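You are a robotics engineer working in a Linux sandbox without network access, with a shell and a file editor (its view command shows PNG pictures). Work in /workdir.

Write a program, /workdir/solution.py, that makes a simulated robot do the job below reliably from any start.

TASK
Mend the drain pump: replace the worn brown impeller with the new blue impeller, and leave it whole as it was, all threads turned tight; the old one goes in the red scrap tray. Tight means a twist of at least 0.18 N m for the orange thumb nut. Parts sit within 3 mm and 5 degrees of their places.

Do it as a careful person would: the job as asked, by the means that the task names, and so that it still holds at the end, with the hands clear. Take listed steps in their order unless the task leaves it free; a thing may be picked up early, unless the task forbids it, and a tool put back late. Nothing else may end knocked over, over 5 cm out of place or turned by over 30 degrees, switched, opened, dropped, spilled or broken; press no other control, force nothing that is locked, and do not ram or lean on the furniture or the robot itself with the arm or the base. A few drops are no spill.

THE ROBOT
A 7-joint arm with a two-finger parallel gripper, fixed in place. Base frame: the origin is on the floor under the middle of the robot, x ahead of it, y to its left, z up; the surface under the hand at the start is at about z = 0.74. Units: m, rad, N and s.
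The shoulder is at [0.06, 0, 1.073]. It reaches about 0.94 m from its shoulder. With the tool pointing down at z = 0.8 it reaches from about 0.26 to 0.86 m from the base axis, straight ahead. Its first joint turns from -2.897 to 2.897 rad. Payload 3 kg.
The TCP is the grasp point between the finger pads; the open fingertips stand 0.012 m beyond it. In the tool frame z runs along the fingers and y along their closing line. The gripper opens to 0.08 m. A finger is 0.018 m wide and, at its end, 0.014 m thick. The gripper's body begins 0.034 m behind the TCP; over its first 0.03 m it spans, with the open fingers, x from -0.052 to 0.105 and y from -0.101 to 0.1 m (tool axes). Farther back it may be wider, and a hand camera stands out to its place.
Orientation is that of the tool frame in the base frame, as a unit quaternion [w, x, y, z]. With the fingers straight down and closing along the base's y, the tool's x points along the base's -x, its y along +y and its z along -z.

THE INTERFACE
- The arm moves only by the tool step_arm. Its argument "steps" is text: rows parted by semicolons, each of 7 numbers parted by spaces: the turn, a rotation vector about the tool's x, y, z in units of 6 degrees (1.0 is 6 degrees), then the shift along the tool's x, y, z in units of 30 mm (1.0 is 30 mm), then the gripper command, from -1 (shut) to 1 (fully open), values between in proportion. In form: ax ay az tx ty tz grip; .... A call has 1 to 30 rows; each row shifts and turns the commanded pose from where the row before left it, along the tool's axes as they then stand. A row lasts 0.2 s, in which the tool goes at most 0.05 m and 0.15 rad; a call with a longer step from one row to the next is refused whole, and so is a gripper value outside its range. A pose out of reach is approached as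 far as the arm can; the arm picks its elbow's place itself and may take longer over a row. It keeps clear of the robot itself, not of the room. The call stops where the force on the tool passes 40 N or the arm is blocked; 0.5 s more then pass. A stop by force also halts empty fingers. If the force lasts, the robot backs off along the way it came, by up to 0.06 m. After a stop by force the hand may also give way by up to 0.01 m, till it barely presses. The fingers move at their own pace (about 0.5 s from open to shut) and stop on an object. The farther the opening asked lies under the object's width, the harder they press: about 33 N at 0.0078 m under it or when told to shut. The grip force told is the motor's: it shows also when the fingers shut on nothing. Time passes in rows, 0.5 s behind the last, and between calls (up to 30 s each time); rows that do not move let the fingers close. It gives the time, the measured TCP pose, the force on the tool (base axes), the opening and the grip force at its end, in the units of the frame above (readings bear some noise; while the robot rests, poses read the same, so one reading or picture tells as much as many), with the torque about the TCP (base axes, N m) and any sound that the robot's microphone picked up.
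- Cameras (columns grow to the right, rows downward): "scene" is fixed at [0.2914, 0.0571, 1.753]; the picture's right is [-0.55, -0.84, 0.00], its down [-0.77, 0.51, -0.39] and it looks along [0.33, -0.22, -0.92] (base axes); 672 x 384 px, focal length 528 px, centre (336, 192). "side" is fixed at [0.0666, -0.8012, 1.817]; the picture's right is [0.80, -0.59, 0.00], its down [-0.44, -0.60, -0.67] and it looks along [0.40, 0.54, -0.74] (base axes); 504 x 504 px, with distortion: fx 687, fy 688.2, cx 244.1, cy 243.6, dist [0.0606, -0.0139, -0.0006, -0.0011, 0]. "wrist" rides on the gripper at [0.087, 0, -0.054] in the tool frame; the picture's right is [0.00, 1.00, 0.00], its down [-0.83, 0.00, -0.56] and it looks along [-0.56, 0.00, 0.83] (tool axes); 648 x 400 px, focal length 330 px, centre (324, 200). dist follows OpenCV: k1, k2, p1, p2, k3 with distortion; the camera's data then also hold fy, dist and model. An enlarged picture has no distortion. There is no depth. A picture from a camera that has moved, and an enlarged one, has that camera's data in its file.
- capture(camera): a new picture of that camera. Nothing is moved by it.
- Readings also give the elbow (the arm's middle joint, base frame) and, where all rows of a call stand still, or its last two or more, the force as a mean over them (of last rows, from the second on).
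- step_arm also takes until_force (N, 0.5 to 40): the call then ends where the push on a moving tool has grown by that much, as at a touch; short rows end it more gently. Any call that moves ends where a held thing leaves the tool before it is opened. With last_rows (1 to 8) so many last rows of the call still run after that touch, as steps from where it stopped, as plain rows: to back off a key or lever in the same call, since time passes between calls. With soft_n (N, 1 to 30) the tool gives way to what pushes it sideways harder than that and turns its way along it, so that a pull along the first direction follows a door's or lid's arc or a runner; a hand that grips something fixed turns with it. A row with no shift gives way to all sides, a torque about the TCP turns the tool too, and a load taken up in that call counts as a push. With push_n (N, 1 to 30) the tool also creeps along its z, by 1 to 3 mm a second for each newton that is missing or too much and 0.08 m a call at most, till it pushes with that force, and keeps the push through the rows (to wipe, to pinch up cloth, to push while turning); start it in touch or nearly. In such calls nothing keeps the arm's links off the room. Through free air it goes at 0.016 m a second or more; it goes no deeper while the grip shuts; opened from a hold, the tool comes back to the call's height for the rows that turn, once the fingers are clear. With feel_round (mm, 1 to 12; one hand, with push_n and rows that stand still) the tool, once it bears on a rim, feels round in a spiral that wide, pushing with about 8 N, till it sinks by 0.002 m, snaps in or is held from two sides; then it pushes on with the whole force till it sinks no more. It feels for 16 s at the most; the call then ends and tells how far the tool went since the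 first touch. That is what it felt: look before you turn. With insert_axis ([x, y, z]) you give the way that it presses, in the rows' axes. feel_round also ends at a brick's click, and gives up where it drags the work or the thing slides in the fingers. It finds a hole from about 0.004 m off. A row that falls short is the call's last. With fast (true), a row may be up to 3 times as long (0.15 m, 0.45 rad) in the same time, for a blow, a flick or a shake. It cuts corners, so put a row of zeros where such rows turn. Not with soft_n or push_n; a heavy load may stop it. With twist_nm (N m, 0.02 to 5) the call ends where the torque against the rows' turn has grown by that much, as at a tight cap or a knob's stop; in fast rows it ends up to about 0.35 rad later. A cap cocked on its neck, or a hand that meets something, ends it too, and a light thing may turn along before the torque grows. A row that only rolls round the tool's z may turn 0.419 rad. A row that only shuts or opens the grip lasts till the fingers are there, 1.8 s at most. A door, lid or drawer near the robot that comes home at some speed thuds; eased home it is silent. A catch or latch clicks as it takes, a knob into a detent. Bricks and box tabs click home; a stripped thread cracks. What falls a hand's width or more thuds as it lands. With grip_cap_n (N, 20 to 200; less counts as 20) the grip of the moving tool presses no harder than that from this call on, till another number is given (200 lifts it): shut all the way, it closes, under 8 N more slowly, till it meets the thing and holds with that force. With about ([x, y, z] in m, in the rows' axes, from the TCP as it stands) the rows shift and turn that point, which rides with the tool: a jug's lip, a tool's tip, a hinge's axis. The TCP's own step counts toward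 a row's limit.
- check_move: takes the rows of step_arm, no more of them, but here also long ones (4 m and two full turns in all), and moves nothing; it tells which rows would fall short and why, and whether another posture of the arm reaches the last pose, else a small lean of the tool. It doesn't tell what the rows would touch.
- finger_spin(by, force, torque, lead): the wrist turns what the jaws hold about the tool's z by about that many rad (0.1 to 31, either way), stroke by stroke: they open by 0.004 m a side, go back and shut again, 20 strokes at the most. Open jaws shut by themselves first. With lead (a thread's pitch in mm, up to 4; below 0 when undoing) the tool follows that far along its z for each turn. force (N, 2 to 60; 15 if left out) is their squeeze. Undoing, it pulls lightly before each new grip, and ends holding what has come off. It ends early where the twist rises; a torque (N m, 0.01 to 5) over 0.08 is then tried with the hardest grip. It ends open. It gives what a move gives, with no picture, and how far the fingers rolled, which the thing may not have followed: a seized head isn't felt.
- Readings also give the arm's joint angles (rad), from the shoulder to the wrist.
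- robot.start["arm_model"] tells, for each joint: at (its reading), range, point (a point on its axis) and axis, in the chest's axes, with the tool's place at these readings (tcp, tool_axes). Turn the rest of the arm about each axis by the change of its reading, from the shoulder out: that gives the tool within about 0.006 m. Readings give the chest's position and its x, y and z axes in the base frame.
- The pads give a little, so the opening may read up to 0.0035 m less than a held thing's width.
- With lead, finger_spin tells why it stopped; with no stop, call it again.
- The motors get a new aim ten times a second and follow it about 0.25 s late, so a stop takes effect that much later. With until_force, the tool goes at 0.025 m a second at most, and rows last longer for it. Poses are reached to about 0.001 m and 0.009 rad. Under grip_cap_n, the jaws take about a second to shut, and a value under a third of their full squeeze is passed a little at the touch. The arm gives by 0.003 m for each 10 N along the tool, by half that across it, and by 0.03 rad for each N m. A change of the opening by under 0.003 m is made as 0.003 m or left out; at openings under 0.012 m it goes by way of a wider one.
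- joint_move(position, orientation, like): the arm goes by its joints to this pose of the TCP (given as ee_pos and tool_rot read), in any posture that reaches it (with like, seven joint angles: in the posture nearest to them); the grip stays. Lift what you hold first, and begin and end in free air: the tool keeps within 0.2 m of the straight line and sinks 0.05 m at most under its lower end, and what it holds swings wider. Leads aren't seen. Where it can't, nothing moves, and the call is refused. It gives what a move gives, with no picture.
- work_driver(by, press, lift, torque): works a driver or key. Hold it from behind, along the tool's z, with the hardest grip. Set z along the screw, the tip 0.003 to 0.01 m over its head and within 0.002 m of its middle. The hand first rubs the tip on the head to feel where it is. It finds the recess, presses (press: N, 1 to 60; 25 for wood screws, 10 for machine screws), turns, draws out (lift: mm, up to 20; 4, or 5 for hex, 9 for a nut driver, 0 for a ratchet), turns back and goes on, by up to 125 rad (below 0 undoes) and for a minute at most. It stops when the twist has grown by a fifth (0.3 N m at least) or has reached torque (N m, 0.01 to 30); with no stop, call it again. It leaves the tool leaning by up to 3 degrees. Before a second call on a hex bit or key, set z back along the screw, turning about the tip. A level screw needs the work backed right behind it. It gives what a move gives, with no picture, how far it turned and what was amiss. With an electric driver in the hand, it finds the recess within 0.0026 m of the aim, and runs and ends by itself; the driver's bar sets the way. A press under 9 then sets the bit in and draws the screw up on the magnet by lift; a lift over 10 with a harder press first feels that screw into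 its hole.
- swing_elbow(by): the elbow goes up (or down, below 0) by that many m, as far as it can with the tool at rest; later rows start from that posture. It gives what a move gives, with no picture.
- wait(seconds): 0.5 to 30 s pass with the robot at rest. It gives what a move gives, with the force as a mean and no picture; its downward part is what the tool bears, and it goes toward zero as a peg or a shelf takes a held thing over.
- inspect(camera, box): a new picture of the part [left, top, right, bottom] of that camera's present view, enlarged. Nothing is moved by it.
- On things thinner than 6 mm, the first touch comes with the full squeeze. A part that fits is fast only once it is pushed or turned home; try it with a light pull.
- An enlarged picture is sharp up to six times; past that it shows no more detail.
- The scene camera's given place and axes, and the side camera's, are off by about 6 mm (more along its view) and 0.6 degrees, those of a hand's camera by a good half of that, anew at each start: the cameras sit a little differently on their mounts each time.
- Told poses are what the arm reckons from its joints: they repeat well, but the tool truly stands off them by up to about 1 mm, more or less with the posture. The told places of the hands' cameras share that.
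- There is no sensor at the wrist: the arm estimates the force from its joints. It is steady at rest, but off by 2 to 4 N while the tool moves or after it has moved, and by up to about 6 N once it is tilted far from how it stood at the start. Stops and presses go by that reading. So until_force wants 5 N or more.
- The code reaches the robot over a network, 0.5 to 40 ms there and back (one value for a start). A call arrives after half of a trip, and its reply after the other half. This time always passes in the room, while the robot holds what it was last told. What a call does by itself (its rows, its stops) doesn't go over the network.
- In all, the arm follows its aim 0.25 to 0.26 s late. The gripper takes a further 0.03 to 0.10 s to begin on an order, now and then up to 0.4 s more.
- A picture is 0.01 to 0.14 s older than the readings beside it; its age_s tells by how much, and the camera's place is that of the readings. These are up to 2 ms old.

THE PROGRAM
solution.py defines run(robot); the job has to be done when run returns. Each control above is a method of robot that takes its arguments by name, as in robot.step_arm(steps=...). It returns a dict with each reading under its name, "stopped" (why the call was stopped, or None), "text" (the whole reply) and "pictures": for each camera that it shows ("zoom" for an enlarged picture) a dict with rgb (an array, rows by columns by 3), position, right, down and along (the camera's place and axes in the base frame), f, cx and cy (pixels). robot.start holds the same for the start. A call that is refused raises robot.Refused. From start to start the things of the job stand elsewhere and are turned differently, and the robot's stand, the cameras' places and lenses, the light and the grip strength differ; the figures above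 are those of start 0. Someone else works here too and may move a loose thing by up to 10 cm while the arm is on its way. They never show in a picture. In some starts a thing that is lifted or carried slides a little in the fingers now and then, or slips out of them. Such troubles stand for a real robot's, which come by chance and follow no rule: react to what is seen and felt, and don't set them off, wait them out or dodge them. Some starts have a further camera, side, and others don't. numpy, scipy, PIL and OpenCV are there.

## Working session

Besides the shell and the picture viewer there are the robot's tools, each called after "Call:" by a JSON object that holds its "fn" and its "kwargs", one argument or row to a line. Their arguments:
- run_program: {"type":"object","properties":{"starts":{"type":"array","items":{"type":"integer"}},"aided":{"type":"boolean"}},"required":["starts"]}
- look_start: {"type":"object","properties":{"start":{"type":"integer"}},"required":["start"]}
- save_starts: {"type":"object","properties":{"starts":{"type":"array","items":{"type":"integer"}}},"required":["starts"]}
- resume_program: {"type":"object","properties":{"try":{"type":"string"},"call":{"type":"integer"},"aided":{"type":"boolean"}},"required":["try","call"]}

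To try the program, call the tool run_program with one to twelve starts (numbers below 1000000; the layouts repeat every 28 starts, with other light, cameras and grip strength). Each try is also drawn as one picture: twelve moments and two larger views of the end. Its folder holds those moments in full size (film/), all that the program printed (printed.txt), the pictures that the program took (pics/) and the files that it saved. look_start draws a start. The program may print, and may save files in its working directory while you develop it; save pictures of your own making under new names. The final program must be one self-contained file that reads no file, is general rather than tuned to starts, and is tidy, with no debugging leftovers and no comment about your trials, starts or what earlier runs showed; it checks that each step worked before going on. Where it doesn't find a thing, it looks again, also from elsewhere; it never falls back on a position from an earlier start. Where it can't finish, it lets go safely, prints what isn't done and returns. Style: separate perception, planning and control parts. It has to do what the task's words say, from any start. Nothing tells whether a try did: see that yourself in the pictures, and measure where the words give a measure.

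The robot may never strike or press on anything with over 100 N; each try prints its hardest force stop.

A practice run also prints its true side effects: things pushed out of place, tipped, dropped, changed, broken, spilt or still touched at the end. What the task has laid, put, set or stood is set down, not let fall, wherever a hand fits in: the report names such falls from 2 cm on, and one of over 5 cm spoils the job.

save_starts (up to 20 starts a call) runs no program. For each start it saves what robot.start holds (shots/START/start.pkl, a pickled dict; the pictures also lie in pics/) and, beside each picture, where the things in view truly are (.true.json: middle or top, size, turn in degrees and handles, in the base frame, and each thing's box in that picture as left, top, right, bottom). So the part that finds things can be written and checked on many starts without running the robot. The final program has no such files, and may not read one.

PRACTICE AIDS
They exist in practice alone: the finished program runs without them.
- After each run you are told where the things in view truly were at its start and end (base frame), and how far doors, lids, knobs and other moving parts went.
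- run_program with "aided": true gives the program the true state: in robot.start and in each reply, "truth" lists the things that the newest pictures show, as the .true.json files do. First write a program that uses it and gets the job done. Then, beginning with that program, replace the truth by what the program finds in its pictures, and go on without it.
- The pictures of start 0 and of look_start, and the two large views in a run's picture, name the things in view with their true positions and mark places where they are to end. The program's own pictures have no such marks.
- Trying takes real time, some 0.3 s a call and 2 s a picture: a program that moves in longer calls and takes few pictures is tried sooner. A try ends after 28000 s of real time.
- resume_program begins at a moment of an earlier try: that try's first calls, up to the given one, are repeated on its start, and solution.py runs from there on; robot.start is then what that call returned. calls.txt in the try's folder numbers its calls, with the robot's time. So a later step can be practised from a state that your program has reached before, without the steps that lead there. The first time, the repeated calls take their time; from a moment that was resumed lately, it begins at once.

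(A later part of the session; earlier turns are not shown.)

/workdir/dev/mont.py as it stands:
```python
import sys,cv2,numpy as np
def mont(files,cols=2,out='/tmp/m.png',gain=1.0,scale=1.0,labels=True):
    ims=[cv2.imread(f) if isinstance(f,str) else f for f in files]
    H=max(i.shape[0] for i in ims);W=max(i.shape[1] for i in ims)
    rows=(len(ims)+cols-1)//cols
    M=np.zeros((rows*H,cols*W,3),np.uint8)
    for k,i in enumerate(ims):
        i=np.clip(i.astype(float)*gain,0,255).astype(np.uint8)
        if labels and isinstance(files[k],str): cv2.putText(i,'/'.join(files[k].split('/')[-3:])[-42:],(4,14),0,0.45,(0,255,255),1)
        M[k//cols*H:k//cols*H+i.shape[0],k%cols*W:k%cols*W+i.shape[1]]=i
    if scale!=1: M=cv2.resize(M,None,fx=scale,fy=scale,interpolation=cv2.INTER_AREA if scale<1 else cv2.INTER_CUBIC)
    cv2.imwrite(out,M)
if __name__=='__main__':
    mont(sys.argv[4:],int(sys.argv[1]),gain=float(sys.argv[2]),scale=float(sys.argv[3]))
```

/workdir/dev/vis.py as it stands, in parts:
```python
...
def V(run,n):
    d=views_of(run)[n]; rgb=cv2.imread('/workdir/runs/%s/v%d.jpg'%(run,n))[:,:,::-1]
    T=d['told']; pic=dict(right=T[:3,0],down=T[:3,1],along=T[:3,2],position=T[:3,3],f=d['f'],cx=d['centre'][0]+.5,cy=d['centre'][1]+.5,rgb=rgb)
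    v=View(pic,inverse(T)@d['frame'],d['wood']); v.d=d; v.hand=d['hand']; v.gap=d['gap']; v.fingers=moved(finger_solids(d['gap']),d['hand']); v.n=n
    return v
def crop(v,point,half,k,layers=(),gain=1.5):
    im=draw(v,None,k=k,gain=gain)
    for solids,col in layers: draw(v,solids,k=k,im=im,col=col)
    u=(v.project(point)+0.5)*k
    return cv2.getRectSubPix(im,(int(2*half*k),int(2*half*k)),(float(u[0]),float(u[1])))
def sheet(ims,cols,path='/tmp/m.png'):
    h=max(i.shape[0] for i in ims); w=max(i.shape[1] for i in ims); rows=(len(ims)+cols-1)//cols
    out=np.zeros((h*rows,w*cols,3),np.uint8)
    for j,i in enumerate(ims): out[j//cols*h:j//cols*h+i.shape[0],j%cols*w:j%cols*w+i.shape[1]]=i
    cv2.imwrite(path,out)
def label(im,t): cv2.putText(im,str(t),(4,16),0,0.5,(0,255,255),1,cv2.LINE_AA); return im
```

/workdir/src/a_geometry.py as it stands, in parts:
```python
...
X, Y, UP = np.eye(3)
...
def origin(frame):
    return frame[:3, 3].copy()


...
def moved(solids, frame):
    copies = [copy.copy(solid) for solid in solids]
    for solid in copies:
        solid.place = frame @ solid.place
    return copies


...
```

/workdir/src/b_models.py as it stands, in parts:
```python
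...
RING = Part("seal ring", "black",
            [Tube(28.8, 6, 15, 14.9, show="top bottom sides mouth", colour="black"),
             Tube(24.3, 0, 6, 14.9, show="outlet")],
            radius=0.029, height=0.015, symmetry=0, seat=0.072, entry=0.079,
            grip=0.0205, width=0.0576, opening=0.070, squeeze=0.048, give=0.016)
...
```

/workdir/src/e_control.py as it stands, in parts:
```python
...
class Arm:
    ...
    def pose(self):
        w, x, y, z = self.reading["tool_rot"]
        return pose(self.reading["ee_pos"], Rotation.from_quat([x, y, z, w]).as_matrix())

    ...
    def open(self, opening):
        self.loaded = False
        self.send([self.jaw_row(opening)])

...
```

```bash
cd /workdir && sed -n 558,760p runs/014_start1/log.txt | cut -c1-220
```

```text
 654.9 c413 > fit seal ring
 654.9 c413 > insert seal ring
 654.9 c413 > reach_loose seal ring
 657.2 c414     arm 6  [0.4562, 0.4311, 0.9158] F [-1.5, 1.1, -0.7] Mz -0.05 gap 0.0259 0.1 q7 -0.297 el -0.01 
 657.9 c415     arm 1  [0.4564, 0.4296, 0.9149] F [-1.3, 1.5, 0.6] Mz -0.05 gap 0.0259 0.1 q7 -0.295 el -0.01 
 657.9 c416    look 416 f800
 657.9 c416     track 2 [455.1 429.8 740.0 y-22.9 t0.0] e0.99 c0.78 0.1s
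 657.9 c416     on_support seal ring [455.1 429.8 740.0 y-22.9 t0.0] e0.99 c0.78 0.2s
 659.0 c417     arm 1  [0.4564, 0.4297, 0.915] F [-1.0, 1.5, 0.4] Mz -0.04 gap 0.0697 0.1 q7 -0.288 el -0.01 
 660.7 c418     arm 5  [0.4544, 0.4299, 0.7882] F [-2.0, -0.6, 0.7] Mz -0.02 gap 0.0697 0.0 q7 -0.236 el -0.02 
 661.4 c419     arm 1  [0.456, 0.4294, 0.7885] F [-1.3, -0.1, 0.9] Mz 0.01 gap 0.0697 0.1 q7 -0.248 el -0.02 
 663.5 c420     arm 8 {'until_force': 8} [0.4549, 0.4304, 0.7606] F [-2.5, 0.6, 1.1] Mz 0.1 gap 0.0697 0.1 q7 -0.236 el -0.02 
 663.5 c421    look 421 f330
 663.5 c421     track 2 [455.6 430.1 740.0 y-22.9 t0.0] e0.92 c1.00 0.1s
 663.5 c421     on_support seal ring [455.6 430.1 740.0 y-22.9 t0.0] e0.92 c1.00 0.2s
 664.8 c422     arm 3  [0.4554, 0.4294, 0.7606] F [-1.3, 1.2, 0.3] Mz 0.04 gap 0.0697 0.0 q7 -0.23 el -0.02 
 666.1 c423     arm 3  [0.4553, 0.4302, 0.7606] F [-1.0, 0.6, 0.7] Mz -0.1 gap 0.0697 0.1 q7 -0.248 el -0.02 
 667.3 c424     arm 3  [0.4557, 0.4304, 0.7605] F [-1.7, 0.5, 0.6] Mz 0.03 gap 0.0697 0.0 q7 -0.248 el -0.02 
 667.3 c424 > take seal ring
 668.7 c425     arm 1 {'grip_cap_n': 200} [0.4557, 0.4303, 0.7608] F [-1.6, -0.1, 0.1] Mz -0.03 gap 0.0473 8.3 q7 -0.241 el -0.02 
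 669.6 c426     arm 2  [0.4561, 0.4306, 0.775] F [-1.7, 0.7, -1.2] Mz -0.25 gap 0.0473 8.1 q7 -0.244 el -0.02 
 671.3 c427     arm 5  [0.4561, 0.4301, 0.9156] F [-1.3, 0.1, 0.8] Mz -0.11 gap 0.0473 8.5 q7 -0.288 el -0.01 
 673.0 c428     arm 6  [0.3499, 0.6042, 0.9154] F [-2.0, 0.0, 0.2] Mz -0.13 gap 0.0473 7.9 q7 0.031 el -0.03 
 673.7 c429     arm 1  [0.3503, 0.6048, 0.9154] F [-1.8, 0.2, 0.1] Mz -0.11 gap 0.0473 8.3 q7 0.023 el -0.03 
 673.7 c430    look 430 f330
 673.7 c430     in_fingers 2 [350.4 604.8 894.5 y-21.3 t0.2] e0.85 c0.95 0.0s
 673.7 c430    LOAD seal ring True [-0.   -0.05  0.36] tilt [-0.2  0.1] [([0.349, 0.604, 0.902], -20.0, 0)]
 673.7 c430     track 19 [350.7 605.0 740.0 y-21.7 t0.0] e0.91 c1.00 0.1s
 673.7 c430    PUMP True [350.7 605.0 740.0 y-21.7 t0.0] [([0.35, 0.605, 0.79], -22.0, 0)]
 675.5 c431     arm 5  [0.3512, 0.6049, 0.8509] F [-1.1, 0.1, 1.0] Mz 0.04 gap 0.0473 8.5 q7 0.052 el -0.03 
 676.6 c432     arm 3  [0.3505, 0.6055, 0.8521] F [-1.3, -0.5, 0.9] Mz 0.1 gap 0.0473 8.1 q7 0.054 el -0.03 
 677.8 c433     arm 3  [0.3506, 0.6051, 0.8527] F [-1.7, 0.5, 0.4] Mz -0.15 gap 0.0473 8.7 q7 0.038 el -0.03 
 679.0 c434     arm 3  [0.3508, 0.6047, 0.8514] F [-1.4, 0.2, 0.6] Mz 0.01 gap 0.0473 8.0 q7 0.038 el -0.03 
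 680.1 c435     arm 3  [0.3509, 0.6048, 0.8521] F [-0.5, 0.5, 0.5] Mz -0.02 gap 0.0473 7.9 q7 0.038 el -0.03 
 680.1 c436    look 436 f330
 680.1 c436     in_fingers 2 [350.7 604.3 831.3 y-22.0 t0.5] e0.91 c0.96 0.0s
 680.1 c436    LOAD seal ring True [0.37 0.12 0.31] tilt [-0.5  0.3] [([0.35, 0.604, 0.839], -21.0, 0)]
 680.1 c436     track 19 [350.6 605.1 740.0 y-21.9 t0.0] e0.87 c0.88 0.1s
 680.1 c436    PUMP True [350.6 605.1 740.0 y-21.9 t0.0] [([0.35, 0.605, 0.79], -22.0, 0)]
 681.0 c437     arm 1  [0.35, 0.6058, 0.8431] F [-1.0, -0.5, -0.4] Mz 0.06 gap 0.0502 18.3 q7 0.035 el -0.03 
 682.2 c438     arm 3  [0.3515, 0.6056, 0.8426] F [-1.6, 0.6, -0.3] Mz 0.02 gap 0.0567 34.3 q7 0.042 el -0.03 
 683.3 c439     arm 3  [0.3507, 0.6065, 0.8434] F [-1.2, -0.4, 0.3] Mz 0.0 gap 0.0567 33.4 q7 0.042 el -0.03 
 684.4 c440     arm 3  [0.3506, 0.6048, 0.8419] F [-1.4, 0.4, 1.2] Mz 0.06 gap 0.0567 34.0 q7 0.035 el -0.03 
 685.5 c441     arm 3  [0.3514, 0.6056, 0.8433] F [-1.8, 0.6, 1.0] Mz 0.02 gap 0.0551 34.6 q7 0.042 el -0.03 
 685.5 c442    look 442 f330
 685.5 c442     in_fingers 2 [350.5 603.6 822.9 y-22.0 t1.4] e0.90 c0.99 0.0s
 685.5 c442    LOAD seal ring True [ 1.69  0.08 -0.07] tilt [-1.4  0. ] [([0.351, 0.605, 0.829], -21.0, 0)]
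 685.5 c442     track 19 [350.6 605.2 740.0 y-21.9 t0.0] e0.86 c0.90 0.1s
 685.5 c442    PUMP True [350.6 605.2 740.0 y-21.9 t0.0] [([0.35, 0.605, 0.79], -22.0, 0)]
 686.9 c443     arm 3  [0.3511, 0.6074, 0.8421] F [-1.0, 0.2, 0.6] Mz -0.03 gap 0.0567 33.5 q7 0.044 el -0.03 
 688.0 c444     arm 3  [0.3511, 0.6074, 0.8424] F [-0.5, -0.4, 0.5] Mz -0.04 gap 0.0567 34.2 q7 0.035 el -0.03 
 689.1 c445     arm 3  [0.3519, 0.6068, 0.8422] F [-0.5, 0.5, 0.7] Mz -0.03 gap 0.0567 34.0 q7 0.042 el -0.03 
 690.2 c446     arm 3  [0.3511, 0.6077, 0.8422] F [-0.6, 0.2, 0.2] Mz -0.02 gap 0.0567 34.1 q7 0.044 el -0.03 
 691.8 c447     arm 8 {'until_force': 5} [0.3513, 0.6072, 0.8388] F [-1.9, 0.5, 0.7] Mz 0.07 gap 0.0567 34.0 q7 0.044 el -0.03 STOP stopped in row 5: the force on the tool changed by as much as was aske
 692.5 c448     arm 1  [0.3514, 0.6071, 0.8419] F [-0.9, 0.7, -1.0] Mz -0.05 gap 0.0567 34.1 q7 0.044 el -0.03 
 693.9 c449     arm 8 {'until_force': 5} [0.3514, 0.6068, 0.8382] F [-0.8, 0.1, 1.5] Mz 0.05 gap 0.0567 34.3 q7 0.044 el -0.03 STOP stopped in row 4: the force on the tool changed by as much as was aske
 694.6 c450     arm 1  [0.3516, 0.6071, 0.8427] F [-0.6, -0.1, -0.3] Mz -0.03 gap 0.0567 33.6 q7 0.038 el -0.03 
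 694.6 c450 !! SETBACK in insert the seal ring did not go down on its seat [([0.351, 0.607, 0.829], -20.0, 0)]
 694.6 c450 > back_off seal ring
 695.7 c451     arm 3  [0.352, 0.6074, 0.9141] F [-0.3, 0.8, -0.5] Mz -0.07 gap 0.0473 8.4 q7 0.023 el -0.03 
 695.7 c451 > fit seal ring
 695.7 c451 > insert seal ring
 696.5 c452     arm 1  [0.3499, 0.6056, 0.9161] F [-0.4, 1.1, -0.8] Mz -0.14 gap 0.0473 8.8 q7 0.03 el -0.03 
 697.2 c453     arm 1  [0.3507, 0.6051, 0.9149] F [-1.5, 0.8, -0.2] Mz -0.07 gap 0.0473 8.1 q7 0.019 el -0.03 
 697.2 c454    look 454 f330
 697.2 c454     in_fingers 2 [350.5 604.6 892.9 y-21.4 t0.5] e0.88 c0.95 0.0s
 697.2 c454    LOAD seal ring True [0.31 0.03 1.52] tilt [-0.4  0.1] [([0.35, 0.604, 0.9], -20.0, 0)]
 697.2 c454     track 19 [350.5 605.3 740.0 y-21.8 t0.0] e0.91 c1.00 0.1s
 697.2 c454    PUMP True [350.5 605.3 740.0 y-21.8 t0.0] [([0.35, 0.605, 0.79], -22.0, 0)]
 698.9 c455     arm 5  [0.3501, 0.6064, 0.8521] F [-1.3, -0.6, 0.4] Mz 0.03 gap 0.0473 8.1 q7 0.047 el -0.03 
 700.1 c456     arm 3  [0.3511, 0.6051, 0.8536] F [-1.1, -0.3, -0.2] Mz -0.01 gap 0.0473 8.3 q7 0.044 el -0.03 
 701.2 c457     arm 3  [0.3502, 0.6062, 0.8531] F [-0.5, -0.4, 0.5] Mz 0.06 gap 0.0473 7.8 q7 0.045 el -0.03 
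 702.3 c458     arm 3  [0.3513, 0.6058, 0.8531] F [-1.1, 1.0, 0.5] Mz 0.01 gap 0.0473 8.1 q7 0.042 el -0.03 
 703.4 c459     arm 3  [0.3509, 0.6054, 0.8524] F [-1.3, 0.0, 1.0] Mz -0.03 gap 0.0473 8.0 q7 0.042 el -0.03 
 703.4 c460    look 460 f330
 703.4 c460     in_fingers 2 [350.7 604.6 830.3 y-21.6 t0.4] e0.89 c0.96 0.0s
 703.4 c460    LOAD seal ring True [ 0.68 -0.05  1.63] tilt [-0.6  0. ] [([0.35, 0.605, 0.837], -21.0, 0)]
 703.4 c460     track 19 [350.7 605.1 740.0 y-21.9 t0.0] e0.89 c0.97 0.1s
 703.4 c460    PUMP True [350.7 605.1 740.0 y-22.0 t0.0] [([0.35, 0.605, 0.79], -22.0, 0)]
 704.4 c461     arm 1  [0.3507, 0.6058, 0.8445] F [-0.3, 0.1, 0.3] Mz 0.09 gap 0.051 21.0 q7 0.049 el -0.03 
 705.5 c462     arm 3  [0.351, 0.6061, 0.8435] F [-1.1, 0.3, 1.8] Mz -0.05 gap 0.0559 33.8 q7 0.045 el -0.03 
 705.5 c463    look 463 f330
 705.5 c463     in_fingers 2 [350.4 604.2 822.0 y-21.6 t1.1] e0.90 c0.98 0.0s
 705.5 c463    LOAD seal ring True [ 1.58 -0.11  1.03] tilt [-1.3  0. ] [([0.35, 0.605, 0.828], -20.0, 0)]
 705.5 c463     track 19 [350.7 605.3 740.0 y-22.0 t0.0] e0.88 c0.94 0.1s
 705.5 c463    PUMP True [350.7 605.3 740.0 y-22.0 t0.0] [([0.35, 0.605, 0.79], -22.0, 0)]
 706.9 c464     arm 3  [0.3511, 0.6078, 0.8444] F [-0.9, 1.1, -0.8] Mz -0.13 gap 0.0562 34.3 q7 0.042 el -0.03 
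 708.0 c465     arm 3  [0.3518, 0.6066, 0.843] F [-1.2, 0.4, 0.8] Mz -0.06 gap 0.0567 33.6 q7 0.052 el -0.03 
 709.1 c466     arm 3  [0.3513, 0.6079, 0.8435] F [-0.4, 0.7, 0.4] Mz -0.03 gap 0.0567 33.9 q7 0.042 el -0.03 
 710.2 c467     arm 3  [0.3515, 0.6072, 0.8441] F [-1.8, 0.2, -0.1] Mz -0.05 gap 0.0567 34.3 q7 0.045 el -0.03 
 711.8 c468     arm 9 {'until_force': 5} [0.3515, 0.6069, 0.8395] F [-1.5, -0.1, 0.7] Mz -0.04 gap 0.0567 34.0 q7 0.047 el -0.03 STOP stopped in row 5: the force on the tool changed by as much as was aske
 712.5 c469     arm 1  [0.3516, 0.6069, 0.8429] F [-1.5, 0.2, 0.0] Mz -0.22 gap 0.0567 33.8 q7 0.045 el -0.03 
 713.9 c470     arm 8 {'until_force': 5} [0.3515, 0.6066, 0.8393] F [-2.1, 0.6, 0.7] Mz -0.03 gap 0.0567 34.3 q7 0.047 el -0.03 STOP stopped in row 4: the force on the tool changed by as much as was aske
 714.6 c471     arm 1  [0.3507, 0.6074, 0.8439] F [-1.6, 0.0, -0.9] Mz -0.16 gap 0.0567 34.2 q7 0.047 el -0.03 
 714.6 c471 !! SETBACK in insert the seal ring did not go down on its seat [([0.35, 0.607, 0.828], -21.0, 0)]
 714.6 c471 > back_off seal ring
 715.7 c472     arm 3  [0.3515, 0.6081, 0.9145] F [-0.4, 0.4, 0.2] Mz -0.18 gap 0.0473 8.4 q7 0.035 el -0.03 
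 715.7 c472 > fit seal ring
 715.7 c472 > insert seal ring
 716.6 c473     arm 1  [0.3505, 0.6048, 0.9153] F [-0.8, 0.8, 0.4] Mz -0.03 gap 0.0473 7.6 q7 0.026 el -0.03 
 717.3 c474     arm 1  [0.3506, 0.6049, 0.9154] F [-0.9, 0.8, 0.4] Mz -0.02 gap 0.0473 8.1 q7 0.026 el -0.03 
 717.3 c475    look 475 f330
 717.3 c475     in_fingers 2 [350.3 604.3 892.1 y-21.8 t0.5] e0.89 c0.94 0.0s
 717.3 c475    LOAD seal ring True [ 0.56 -0.05  2.77] tilt [-0.5  0. ] [([0.35, 0.605, 0.899], -21.0, 0)]
 717.3 c475     track 19 [350.4 605.0 740.0 y-21.8 t0.0] e0.90 c1.00 0.1s
 717.3 c475    PUMP True [350.4 605.0 740.0 y-21.8 t0.0] [([0.35, 0.605, 0.79], -22.0, 0)]
 719.1 c476     arm 5  [0.3505, 0.6058, 0.8545] F [-1.1, 0.4, 0.8] Mz 0.09 gap 0.0473 8.1 q7 0.054 el -0.03 
 719.1 c477    look 477 f330
 719.1 c477     in_fingers 2 [350.4 604.8 831.6 y-21.9 t0.7] e0.91 c0.95 0.0s
 719.1 c477    LOAD seal ring True [ 0.7  -0.13  2.43] tilt [-0.7  0. ] [([0.35, 0.606, 0.838], -21.0, 0)]
 719.1 c477     track 19 [351.0 605.1 740.0 y-21.8 t0.0] e0.87 c0.91 0.1s
 719.1 c477    PUMP True [351.0 605.1 740.0 y-21.9 t0.0] [([0.35, 0.605, 0.79], -22.0, 0)]
 720.1 c478     arm 1  [0.3512, 0.6063, 0.8445] F [-0.6, -0.2, 0.6] Mz 0.02 gap 0.0513 22.3 q7 0.052 el -0.03 
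 720.1 c479    look 479 f330
 720.1 c479     in_fingers 2 [350.0 602.9 823.7 y-21.9 t2.5] e0.91 c1.00 0.0s
 720.1 c479    LOAD seal ring True [ 2.7  -0.06  0.36] tilt [-2.2 -0. ] [([0.351, 0.606, 0.828], -20.0, 0)]
 720.1 c479     track 19 [350.5 605.2 740.0 y-21.9 t0.0] e0.87 c0.92 0.1s
 720.1 c479    PUMP True [350.5 605.1 740.0 y-21.9 t0.0] [([0.35, 0.605, 0.79], -22.0, 0)]
 721.5 c480     arm 3  [0.3524, 0.6082, 0.8428] F [-1.3, -1.2, 0.7] Mz 0.09 gap 0.0567 34.3 q7 0.045 el -0.03 
 722.6 c481     arm 3  [0.3516, 0.6091, 0.8428] F [-0.9, 0.1, -0.4] Mz 0.02 gap 0.0567 34.4 q7 0.047 el -0.03 
 723.8 c482     arm 3  [0.3523, 0.6079, 0.8425] F [-1.2, 0.4, 1.0] Mz -0.07 gap 0.0567 33.7 q7 0.051 el -0.03 
 724.9 c483     arm 3  [0.3515, 0.609, 0.8425] F [-1.4, 0.2, 0.7] Mz -0.12 gap 0.0567 34.6 q7 0.054 el -0.03 
 726.3 c484     arm 8 {'until_force': 5} [0.3513, 0.609, 0.8416] F [-1.7, 0.7, 1.3] Mz 0.0 gap 0.0567 34.3 q7 0.052 el -0.03 STOP stopped in row 4: the force on the tool changed by as much as was aske
 727.0 c485     arm 1  [0.3515, 0.6089, 0.8452] F [-0.7, 0.7, -1.8] Mz -0.19 gap 0.0567 34.1 q7 0.052 el -0.03 
 728.3 c486     arm 10 {'until_force': 5} [0.3514, 0.6087, 0.8416] F [-1.5, -0.3, 0.4] Mz -0.05 gap 0.0567 33.5 q7 0.052 el -0.03 STOP stopped in row 4: the force on the tool changed by as much as was aske
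 729.0 c487     arm 1  [0.3519, 0.6081, 0.8428] F [-1.1, -0.3, 0.0] Mz -0.18 gap 0.0567 34.7 q7 0.045 el -0.03 
 729.0 c487 !! SETBACK in insert the seal ring did not go down on its seat [([0.351, 0.608, 0.827], -19.0, 1)]
 729.0 c487 > back_off seal ring
 730.1 c488     arm 3  [0.3514, 0.6077, 0.9146] F [-2.7, -0.3, -0.9] Mz -0.15 gap 0.0473 8.0 q7 0.028 el -0.03 
 730.1 c488 > fit seal ring
 730.1 c488 > insert seal ring
 730.9 c489     arm 1  [0.351, 0.6058, 0.9159] F [-0.6, 0.3, 0.5] Mz -0.19 gap 0.0473 8.0 q7 0.028 el -0.03 
 731.6 c490     arm 1  [0.3504, 0.6049, 0.915] F [-0.7, 0.3, -0.5] Mz -0.2 gap 0.0473 7.7 q7 0.038 el -0.03 
 731.6 c491    look 491 f330
 731.6 c491     in_fingers 2 [350.5 604.6 891.1 y-21.6 t0.4] e0.87 c0.94 0.0s
 731.6 c491    LOAD seal ring True [ 0.24 -0.04  3.39] tilt [-0.5 -0. ] [([0.35, 0.605, 0.898], -19.0, 1)]
 731.6 c491     track 19 [350.6 604.8 740.0 y-21.9 t0.0] e0.90 c1.00 0.1s
 731.6 c491    PUMP True [350.6 604.8 740.0 y-21.9 t0.0] [([0.35, 0.605, 0.79], -22.0, 0)]
 733.4 c492     arm 5  [0.3506, 0.6058, 0.8546] F [-1.0, 0.6, 0.7] Mz -0.18 gap 0.0473 7.7 q7 0.052 el -0.03 
 734.5 c493     arm 3  [0.3508, 0.6045, 0.8542] F [-1.4, 0.7, -1.0] Mz 0.06 gap 0.0473 7.9 q7 0.056 el -0.03 
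 735.6 c494     arm 3  [0.3513, 0.6049, 0.8559] F [-1.6, 0.4, -0.3] Mz -0.06 gap 0.0473 8.1 q7 0.044 el -0.03 
 736.7 c495     arm 3  [0.3506, 0.6056, 0.8543] F [-1.0, -0.8, 0.7] Mz -0.02 gap 0.0473 7.9 q7 0.052 el -0.03 
 737.8 c496     arm 3  [0.3504, 0.6051, 0.8545] F [-0.8, 0.3, 0.7] Mz -0.01 gap 0.0473 8.0 q7 0.058 el -0.03 
 737.8 c497    look 497 f330
 737.8 c497     in_fingers 2 [350.2 604.7 830.7 y-21.8 t0.3] e0.89 c0.96 0.0s
 737.8 c497    LOAD seal ring True [ 0.36 -0.05  3.31] tilt [-0.5 -0.1] [([0.35, 0.605, 0.838], -20.0, 1)]
 737.8 c497     track 19 [350.7 605.1 740.0 y-22.0 t0.0] e0.89 c0.92 0.1s
 737.8 c497    PUMP True [350.7 605.1 740.0 y-22.0 t0.0] [([0.35, 0.605, 0.79], -22.0, 0)]
 738.8 c498     arm 1  [0.3513, 0.6061, 0.8468] F [-0.8, -0.3, 0.2] Mz 0.02 gap 0.051 20.9 q7 0.047 el -0.03 
 739.9 c499     arm 3  [0.3503, 0.6051, 0.8459] F [-0.9, -0.2, 0.1] Mz 0.0 gap 0.0567 34.3 q7 0.059 el -0.03 
 741.1 c500     arm 3  [0.3511, 0.6056, 0.8459] F [-1.2, 0.9, 0.0] Mz 0.0 gap 0.0567 34.6 q7 0.063 el -0.03 
 741.1 c501    look 501 f330
 741.1 c501     in_fingers 2 [350.6 604.3 822.6 y-21.9 t1.3] e0.91 c0.98 0.0s
 741.1 c501    LOAD seal ring True [0.94 0.04 2.82] tilt [-1.  -0.1] [([0.35, 0.606, 0.829], -20.0, 0)]
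 741.1 c501     track 19 [350.7 605.1 740.0 y-21.9 t0.0] e0.90 c0.92 0.1s
 741.1 c501    PUMP True [350.8 605.1 740.0 y-21.9 t0.0] [([0.35, 0.605, 0.79], -22.0, 0)]
 742.4 c502     arm 3  [0.3519, 0.6065, 0.8443] F [-1.8, 0.0, -0.3] Mz 0.04 gap 0.0567 34.4 q7 0.047 el -0.03 
 743.5 c503     arm 3  [0.351, 0.6053, 0.8457] F [-0.4, 0.9, -1.0] Mz 0.07 gap 0.0567 33.8 q7 0.052 el -0.03 
 744.7 c504     arm 3  [0.3515, 0.6073, 0.8455] F [-0.8, -0.8, 0.4] Mz -0.03 gap 0.0567 33.5 q7 0.063 el -0.03 
 745.9 c505     arm 3  [0.3508, 0.6055, 0.845] F [-0.7, 0.8, 1.0] Mz -0.12 gap 0.0567 34.6 q7 0.052 el -0.03 
 747.3 c506     arm 8 {'until_force': 5} [0.3515, 0.6058, 0.8407] F [-1.0, 0.0, 1.2] Mz 0.07 gap 0.0567 34.4 q7 0.052 el -0.03 STOP stopped in row 5: the force on the tool changed by as much as was aske
 748.0 c507     arm 1  [0.3514, 0.6063, 0.8445] F [-1.5, -0.1, -0.8] Mz -0.22 gap 0.0567 33.9 q7 0.049 el -0.03 
 749.3 c508     arm 8 {'until_force': 5} [0.3516, 0.6061, 0.8408] F [-1.3, -0.9, 0.5] Mz -0.05 gap 0.0567 33.7 q7 0.049 el -0.03 STOP stopped in row 4: the force on the tool changed by as much as was aske
 750.0 c509     arm 1  [0.3512, 0.6061, 0.8452] F [-1.7, -0.2, 0.5] Mz -0.14 gap 0.0567 34.2 q7 0.059 el -0.03 
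 750.0 c509 !! SETBACK in insert the seal ring did not go down on its seat [([0.351, 0.606, 0.828], -19.0, 2)]
 750.0 c509 > back_off seal ring
 751.3 c510     arm 3  [0.3508, 0.6062, 0.915] F [-1.4, 0.2, -1.3] Mz -0.12 gap 0.0473 8.1 q7 0.042 el -0.03 
 751.3 c510 > fit seal ring
 751.3 c510 > insert seal ring
 752.0 c511     arm 1  [0.3513, 0.6056, 0.9151] F [-0.9, 0.4, 0.3] Mz -0.12 gap 0.0473 8.4 q7 0.045 el -0.03 
 752.7 c512     arm 1  [0.3507, 0.6047, 0.9153] F [-1.2, 1.2, -0.9] Mz -0.12 gap 0.0473 8.2 q7 0.033 el -0.03 
 752.7 c513    look 513 f330
 752.7 c513     in_fingers 2 [350.7 605.0 890.5 y-20.9 t1.5] e0.88 c0.95 0.0s
 752.7 c513    LOAD seal ring True [ 0.27 -0.07  4.26] tilt [ 1.1 -0.3] [([0.35, 0.605, 0.898], -19.0, 2)]
 752.7 c513     track 19 [350.7 605.0 740.0 y-21.8 t0.0] e0.90 c1.00 0.1s
 752.7 c513    PUMP True [350.7 605.0 740.0 y-21.8 t0.0] [([0.35, 0.605, 0.79], -22.0, 0)]
 754.3 c514     arm 4  [0.3502, 0.6054, 0.8549] F [-2.5, -0.2, 0.2] Mz -0.03 gap 0.0473 7.6 q7 0.049 el -0.03 
 755.4 c515     arm 3  [0.351, 0.6042, 0.8566] F [-1.9, 0.4, 0.6] Mz 0.02 gap 0.0473 8.3 q7 0.063 el -0.03 
 756.5 c516     arm 3  [0.3508, 0.6048, 0.8561] F [-1.4, 0.3, 0.7] Mz 0.03 gap 0.0473 7.3 q7 0.052 el -0.03 
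 756.5 c517    look 517 f330
 756.5 c517     in_fingers 2 [350.9 605.0 831.4 y-20.8 t1.6] e0.91 c0.96 0.0s
 756.5 c517    LOAD seal ring True [ 0.39 -0.22  4.18] tilt [ 1.1 -0.4] [([0.35, 0.605, 0.838], -19.0, 2)]
 756.5 c517     track 19 [351.3 605.4 740.0 y-21.7 t0.0] e0.86 c0.92 0.1s
 756.5 c517    PUMP True [351.3 605.4 740.0 y-21.7 t0.0] [([0.35, 0.605, 0.79], -22.0, 0)]
 757.5 c518     arm 1  [0.3513, 0.6055, 0.8466] F [-1.4, -0.2, 0.8] Mz 0.07 gap 0.0516 23.3 q7 0.058 el -0.03 
 757.5 c519    look 519 f330
 757.5 c519     in_fingers 2 [350.5 602.9 823.6 y-20.8 t0.6] e0.89 c1.00 0.0s
 757.5 c519    LOAD seal ring True [ 2.55 -0.3   2.48] tilt [-0.4 -0.5] [([0.351, 0.606, 0.829], -19.0, 2)]
 757.5 c519     track 19 [350.6 604.8 740.0 y-22.0 t0.0] e0.89 c0.92 0.1s
 757.5 c519    PUMP True [350.6 604.8 740.0 y-22.0 t0.0] [([0.35, 0.605, 0.79], -22.0, 0)]
 758.9 c520     arm 3  [0.3515, 0.607, 0.8441] F [-1.1, -0.1, 0.7] Mz -0.14 gap 0.0567 34.6 q7 0.059 el -0.03 
 760.0 c521     arm 3  [0.3513, 0.607, 0.845] F [-0.9, 0.3, 0.2] Mz -0.04 gap 0.0567 33.5 q7 0.056 el -0.03 
 761.2 c522     arm 3  [0.3522, 0.608, 0.8458] F [-2.0, -0.1, 0.8] Mz -0.13 gap 0.0567 34.4 q7 0.056 el -0.03 
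 762.3 c523     arm 3  [0.3507, 0.6074, 0.8449] F [-1.8, 1.6, -0.1] Mz 0.07 gap 0.0567 34.0 q7 0.066 el -0.03 
 763.5 c524     arm 8 {'until_force': 5} [0.3504, 0.6071, 0.8424] F [-1.1, 0.4, 1.0] Mz 0.0 gap 0.0567 34.2 q7 0.066 el -0.03 STOP stopped in row 3: the force on the tool changed by as much as was aske
 764.2 c525     arm 1  [0.3505, 0.607, 0.8454] F [-1.6, 0.4, -0.1] Mz -0.15 gap 0.0567 33.7 q7 0.066 el -0.03 
 765.6 c526     arm 9 {'until_force': 5} [0.3515, 0.6078, 0.8424] F [-2.1, -1.2, 1.2] Mz -0.01 gap 0.0567 33.8 q7 0.058 el -0.03 STOP stopped in row 4: the force on the tool changed by as much as was aske
 766.3 c527     arm 1  [0.3514, 0.6066, 0.845] F [-0.7, 0.5, -0.1] Mz -0.17 gap 0.0567 34.1 q7 0.058 el -0.03 
 766.3 c527 !! SETBACK in insert the seal ring did not go down on its seat [([0.351, 0.607, 0.827], -19.0, 2)]
 766.3 c527 > back_off seal ring
 767.4 c528     arm 3  [0.3516, 0.6064, 0.9088] F [-1.5, -0.1, 0.3] Mz -0.07 gap 0.0448 0.1 q7 0.045 el -0.03 STOP stopped in row 3: the held thing left the tool; the commanded pose is 
 767.4 c528 !! SETBACK in back_off the load slipped out of the fingers [([0.349, 0.609, 0.823], 1.0, 14)]
 767.4 c528 > back_off seal ring
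```

```bash
cd /workdir && cat > /tmp/a.py <<'E'
exec(open('/workdir/dev/vis.py').read())
ims=[]
for n in (421,430,436,442,479,501):
    v=V('014_start1',n); f=[x for x in v.d['fits'] if x[0] in('in_fingers','on_support')][-1][2]
    G=pose((0,0,0.0205),np.diag([1.,-1,-1]))
    true=v.hand@G
    ims.append(label(crop(v,origin(true)+0.01*UP,130,2.4,[(moved(RING.solids,true),(0,255,0))],gain=2.2),'%d gap %.1f'%(n,v.gap*1000)))
sheet(ims,3)
E
python3 /tmp/a.py
```

```text
(no output)
```

View /tmp/m.png

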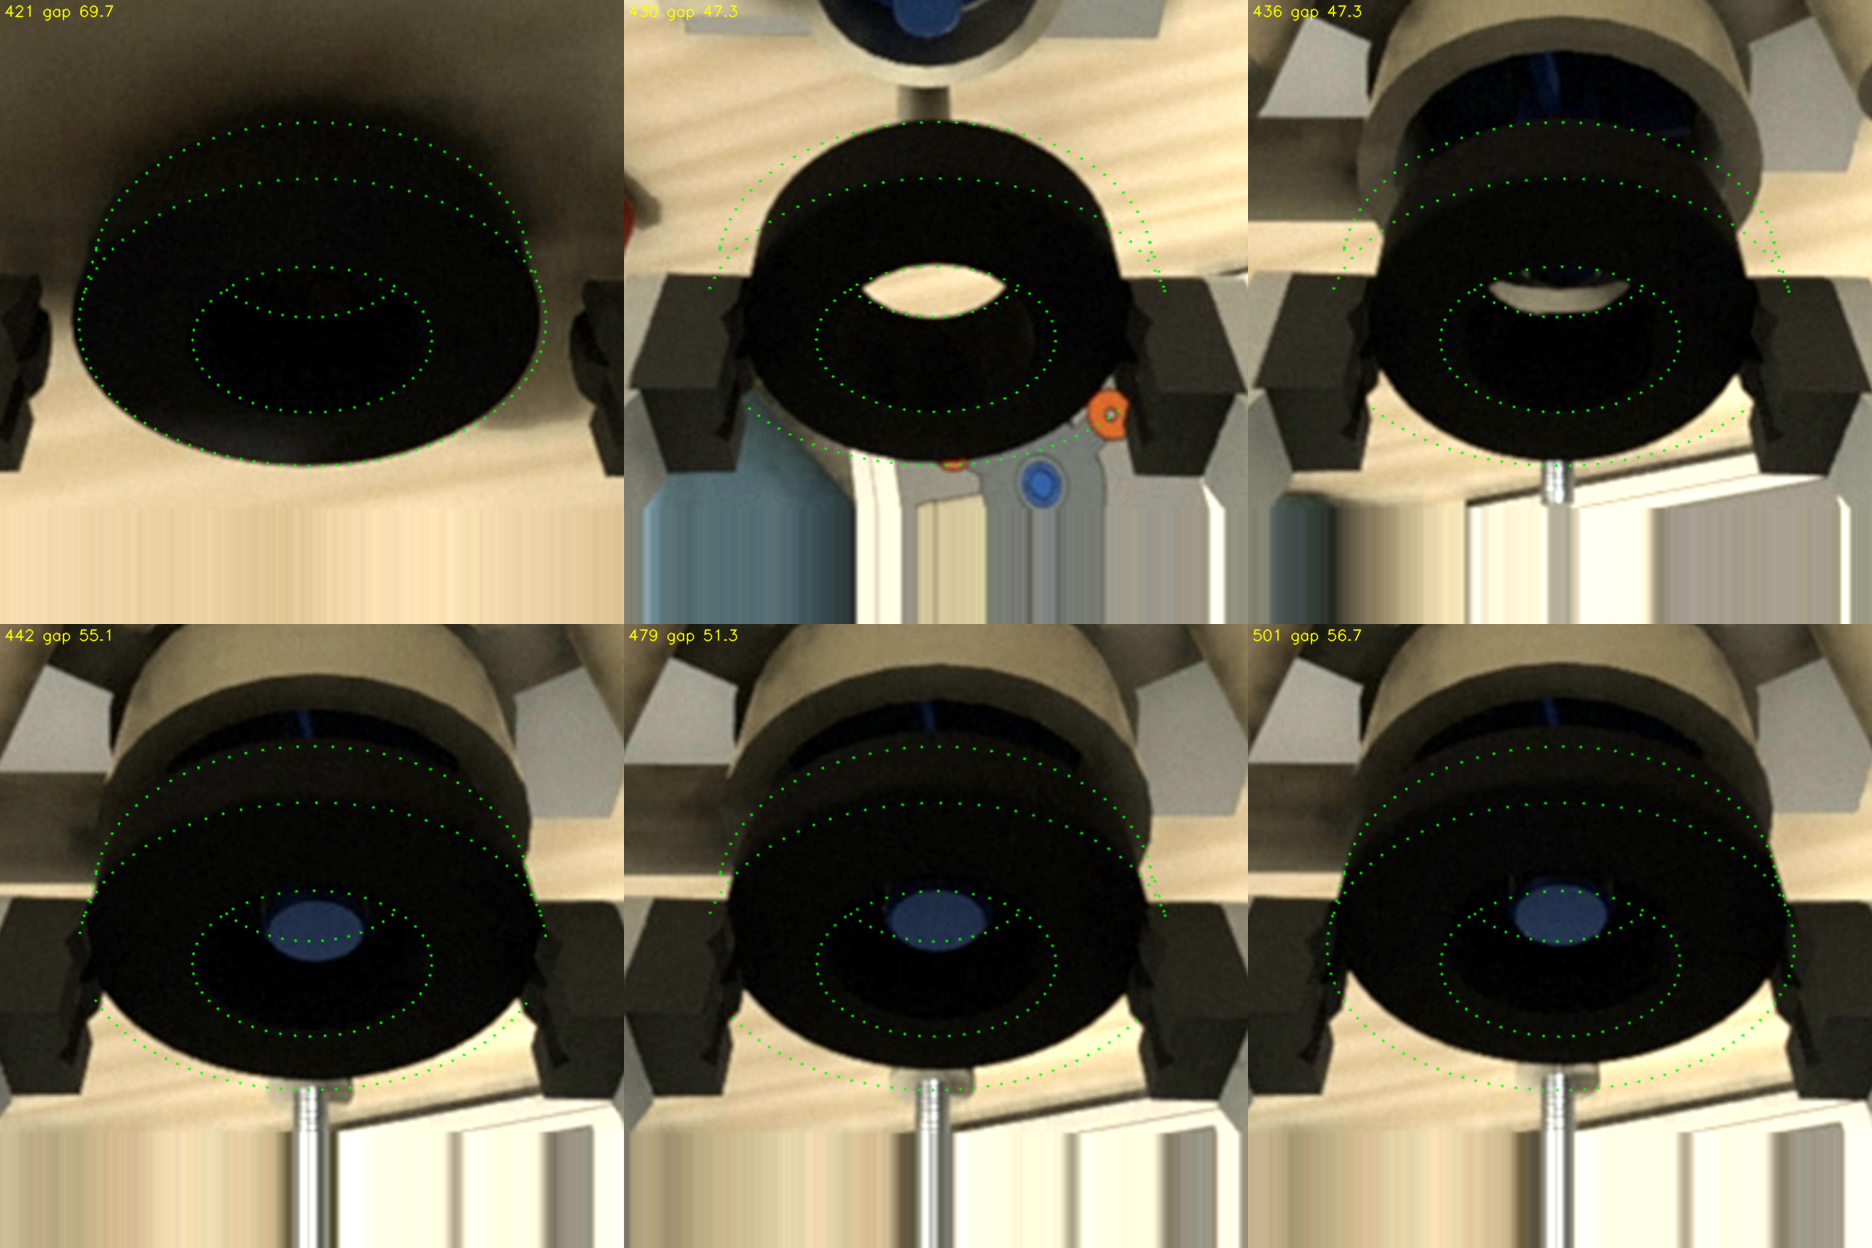

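```bash
cd /workdir && grep -n "> fasten" runs/014_start0/log.txt; awk '/> fasten/{c++} c>=3' runs/014_start0/log.txt | grep -E "LOAD|PUMP|STOP|SETBACK|until" | cut -c1-190 | head -90
```

```text
786: 787.0 c549 > fasten thumb nut
976: 987.6 c701 > fasten thumb nut
1136:1159.8 c825 > fasten thumb nut
1197:1200.8 c864 > fasten thumb nut
1233:1219.2 c884 > fasten thumb nut
1262:1229.6 c897 > fasten thumb nut
1301:1251.1 c920 > fasten thumb nut
1330:1261.6 c933 > fasten thumb nut
1362:1275.4 c949 > fasten thumb nut
1169.5 c832     arm 8 {'until_force': 8} [0.4165, -0.1939, 0.7572] F [-1.7, 0.7, -1.7] Mz -0.03 gap 0.0403 0.0 q7 -0.6 el 0.01 
1179.6 c843    LOAD thumb nut True [ 0.21 -0.12  0.02] tilt [0.1 0.1] 
1179.6 c843    PUMP True [572.7 -103.5 740.0 y-123.3 t0.0] [([0.571, -0.104, 0.79], -123.0, 0)]
1185.5 c849    LOAD thumb nut True [ 0.58 -0.04 -0.35] tilt [0.1 0.1] 
1185.5 c849    PUMP True [572.7 -102.9 740.0 y-123.1 t0.0] [([0.571, -0.104, 0.79], -123.0, 0)]
1191.0 c855    LOAD thumb nut True [ 0.76 -0.09 -0.49] tilt [0.  0.1] 
1191.0 c855    PUMP True [573.0 -102.9 740.0 y-122.9 t0.0] [([0.571, -0.104, 0.79], -123.0, 0)]
1197.1 c860     arm 6 {'until_force': 5} [0.5265, -0.1262, 0.8585] F [-2.3, 0.0, -0.7] Mz 0.09 gap 0.0248 33.3 q7 -0.738 el 0.00 STOP stopped in row 5: the force on the tool changed by as mu
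1199.2 c862     arm 5 {'until_force': 5} [0.5266, -0.1259, 0.8588] F [-2.4, 0.5, -0.7] Mz 0.01 gap 0.0248 32.9 q7 -0.738 el 0.00 STOP stopped in row 4: the force on the tool changed by as mu
1199.9 c863 !! SETBACK in insert the thumb nut did not go down on its seat [([0.614, -0.132, 0.839], 80.0, 0), ([0.574, -0.052, 0.84], 92.0, 0), ([0.527, -0.127, 0.851], -70.0, 0)]
1202.2 c867    LOAD thumb nut True [ 0.33 -0.12 -0.33] tilt [-0.   0.1] 
1202.2 c867    PUMP True [572.7 -103.2 740.0 y-123.2 t0.0] [([0.571, -0.104, 0.79], -123.0, 0)]
1203.6 c869    LOAD thumb nut True [ 0.56 -0.1  -0.45] tilt [0.  0.1] 
1203.6 c869    PUMP True [572.9 -103.1 740.0 y-123.1 t0.0] [([0.571, -0.104, 0.79], -123.0, 0)]
1209.1 c875    LOAD thumb nut True [ 0.76  0.03 -0.54] tilt [0.1 0.1] 
1209.1 c875    PUMP True [572.7 -102.8 740.0 y-123.0 t0.0] [([0.571, -0.104, 0.79], -123.0, 0)]
1215.3 c880     arm 6 {'until_force': 5} [0.5266, -0.1264, 0.8586] F [-1.3, 0.6, -1.1] Mz -0.09 gap 0.0248 33.0 q7 -0.756 el 0.00 STOP stopped in row 5: the force on the tool changed by as m
1217.7 c882     arm 5 {'until_force': 5} [0.5269, -0.1263, 0.8583] F [-0.8, 1.0, -0.1] Mz -0.23 gap 0.0248 33.4 q7 -0.744 el 0.00 STOP stopped in row 5: the force on the tool changed by as m
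1218.3 c883 !! SETBACK in insert the thumb nut did not go down on its seat [([0.614, -0.132, 0.839], 80.0, 0), ([0.574, -0.052, 0.84], 92.0, 0), ([0.525, -0.127, 0.851], -71.0, 0)]
1220.7 c887    LOAD thumb nut True [ 0.55 -0.16 -0.39] tilt [-0.1  0. ] 
1220.7 c887    PUMP True [572.8 -103.3 740.0 y-123.3 t0.0] [([0.571, -0.104, 0.79], -123.0, 0)]
1222.1 c889    LOAD thumb nut True [ 0.64 -0.05 -0.53] tilt [-0.   0.1] 
1222.1 c889    PUMP True [572.7 -103.0 740.0 y-123.1 t0.0] [([0.571, -0.104, 0.79], -123.0, 0)]
1223.1 c891    LOAD thumb nut True [ 0.71 -0.15 -0.52] tilt [ 0. -0.] 
1223.1 c891    PUMP True [573.2 -102.8 740.0 y-123.0 t0.0] [([0.571, -0.104, 0.79], -123.0, 0)]
1225.7 c893     arm 5 {'until_force': 5} [0.5276, -0.1254, 0.859] F [-1.1, 0.2, -1.1] Mz 0.02 gap 0.0248 33.1 q7 -0.74 el 0.00 STOP stopped in row 3: the force on the tool changed by as much
1227.8 c895     arm 6 {'until_force': 5} [0.5272, -0.1261, 0.8586] F [-2.0, 0.2, -1.1] Mz -0.13 gap 0.0248 33.4 q7 -0.742 el 0.00 STOP stopped in row 4: the force on the tool changed by as m
1228.5 c896 !! SETBACK in insert the thumb nut did not go down on its seat [([0.614, -0.132, 0.839], 80.0, 0), ([0.574, -0.052, 0.84], 92.0, 0), ([0.526, -0.127, 0.852], -71.0, 0)]
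1231.0 c900    LOAD thumb nut True [ 0.33 -0.03 -0.34] tilt [-0.1  0.1] 
1231.0 c900    PUMP True [572.6 -103.2 740.0 y-123.2 t0.0] [([0.571, -0.104, 0.79], -123.0, 0)]
1236.8 c906    LOAD thumb nut True [ 0.51 -0.15 -0.53] tilt [-0.  0.] 
1236.8 c906    PUMP True [572.9 -103.1 740.0 y-123.1 t0.0] [([0.571, -0.104, 0.79], -123.0, 0)]
1242.3 c912    LOAD thumb nut True [ 0.74  0.04 -0.55] tilt [-0.1  0. ] 
1242.3 c912    PUMP True [572.4 -103.0 740.0 y-123.0 t0.0] [([0.571, -0.104, 0.79], -123.0, 0)]
1247.3 c916     arm 6 {'until_force': 5} [0.5264, -0.1261, 0.8582] F [-1.9, 0.7, -0.6] Mz -0.03 gap 0.0248 33.1 q7 -0.757 el 0.00 STOP stopped in row 5: the force on the tool changed by as m
1249.3 c918     arm 5 {'until_force': 5} [0.5275, -0.1264, 0.8591] F [-1.6, 0.3, -1.2] Mz 0.07 gap 0.0248 32.9 q7 -0.742 el 0.00 STOP stopped in row 4: the force on the tool changed by as mu
1250.0 c919 !! SETBACK in insert the thumb nut did not go down on its seat [([0.614, -0.132, 0.839], 80.0, 0), ([0.574, -0.052, 0.84], 92.0, 0), ([0.525, -0.126, 0.851], -71.0, 0)]
1252.5 c923    LOAD thumb nut True [ 0.36  0.   -0.34] tilt [-0.2  0. ] 
1252.5 c923    PUMP True [572.7 -103.2 740.0 y-123.2 t0.0] [([0.571, -0.104, 0.79], -123.0, 0)]
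1253.9 c925    LOAD thumb nut True [ 0.65 -0.16 -0.42] tilt [-0.1 -0.1] 
1253.9 c925    PUMP True [572.7 -103.3 740.0 y-123.1 t0.0] [([0.571, -0.104, 0.79], -123.0, 0)]
1256.0 c928    LOAD thumb nut True [ 0.76 -0.02 -0.45] tilt [-0.2  0. ] 
1256.0 c928    PUMP True [572.7 -103.1 740.0 y-123.0 t0.0] [([0.571, -0.104, 0.79], -123.0, 0)]
1257.9 c929     arm 5 {'until_force': 5} [0.5269, -0.1262, 0.8586] F [-1.2, 0.5, -0.3] Mz 0.07 gap 0.0248 33.1 q7 -0.745 el 0.00 STOP stopped in row 5: the force on the tool changed by as mu
1259.9 c931     arm 5 {'until_force': 5} [0.5271, -0.1262, 0.8587] F [-1.4, 1.7, -0.9] Mz 0.11 gap 0.0248 32.7 q7 -0.745 el 0.00 STOP stopped in row 4: the force on the tool changed by as mu
1260.6 c932 !! SETBACK in insert the thumb nut did not go down on its seat [([0.614, -0.132, 0.839], 80.0, 0), ([0.574, -0.052, 0.84], 92.0, 0), ([0.525, -0.127, 0.851], -71.0, 1)]
1263.0 c936    LOAD thumb nut True [ 0.43 -0.05 -0.21] tilt [-0.2  0. ] 
1263.0 c936    PUMP True [572.8 -103.0 740.0 y-123.2 t0.0] [([0.571, -0.104, 0.79], -123.0, 0)]
1267.7 c941    LOAD thumb nut True [ 0.7  -0.01 -0.33] tilt [-0.1  0. ] 
1267.7 c941    PUMP True [572.7 -103.0 740.0 y-123.2 t0.0] [([0.571, -0.104, 0.79], -123.0, 0)]
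1269.8 c944    LOAD thumb nut True [ 0.71 -0.   -0.36] tilt [-0.2 -0. ] 
1269.8 c944    PUMP True [572.6 -103.1 740.0 y-123.1 t0.0] [([0.571, -0.104, 0.79], -123.0, 0)]
1271.7 c945     arm 5 {'until_force': 5} [0.527, -0.1261, 0.8586] F [-2.1, 0.6, -1.0] Mz 0.0 gap 0.0248 33.2 q7 -0.745 el 0.00 STOP stopped in row 5: the force on the tool changed by as much
1273.8 c947     arm 5 {'until_force': 5} [0.5269, -0.1263, 0.8586] F [-2.1, 0.7, -1.0] Mz -0.24 gap 0.0248 33.0 q7 -0.745 el 0.00 STOP stopped in row 5: the force on the tool changed by as m
1274.5 c948 !! SETBACK in insert the thumb nut did not go down on its seat [([0.614, -0.132, 0.839], 80.0, 0), ([0.574, -0.052, 0.84], 92.0, 0), ([0.526, -0.127, 0.851], -71.0, 0)]
1276.8 c952    LOAD thumb nut True [ 0.38 -0.14 -0.36] tilt [-0.3 -0.1] 
1276.8 c952    PUMP True [572.6 -103.3 740.0 y-123.3 t0.0] [([0.571, -0.104, 0.79], -123.0, 0)]
1282.7 c958    LOAD thumb nut True [ 0.61 -0.1  -0.42] tilt [-0.1 -0.1] 
1282.7 c958    PUMP True [572.8 -103.1 740.0 y-123.1 t0.0] [([0.571, -0.104, 0.79], -123.0, 0)]
1285.9 c962    LOAD thumb nut True [ 0.79 -0.01 -0.38] tilt [-0.2 -0.1] 
1285.9 c962    PUMP True [572.5 -103.0 740.0 y-123.1 t0.0] [([0.571, -0.104, 0.79], -123.0, 0)]
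1287.7 c963     arm 5 {'until_force': 5} [0.5259, -0.1263, 0.8561] F [-0.7, -0.1, -0.5] Mz 0.12 gap 0.0248 32.6 q7 -0.735 el 0.00 STOP stopped in row 5: the force on the tool changed by as m
1292.0 c969    PUMP True [572.3 -103.3 740.0 y-123.3 t0.0] [([0.571, -0.104, 0.79], -123.0, 0)]
1296.8 c973     arm 8 {'until_force': 8} [0.5258, -0.1269, 0.856] F [-1.9, 0.3, -0.8] Mz 0.13 gap 0.0328 0.0 q7 -0.75 el 0.00 
1397.5 c1017     arm 6 {'twist_nm': 0.32} [0.5248, -0.1259, 0.8508] F [-2.4, 1.4, 0.0] Mz 0.0 gap 0.0238 32.8 q7 -1.475 el -0.01 STOP stopped in row 3: the torque grew by the amount asked; t
1419.0 c1043    PUMP True [572.0 -103.3 740.0 y-123.6 t0.0] [([0.57, -0.104, 0.79], -124.0, 0)]
```

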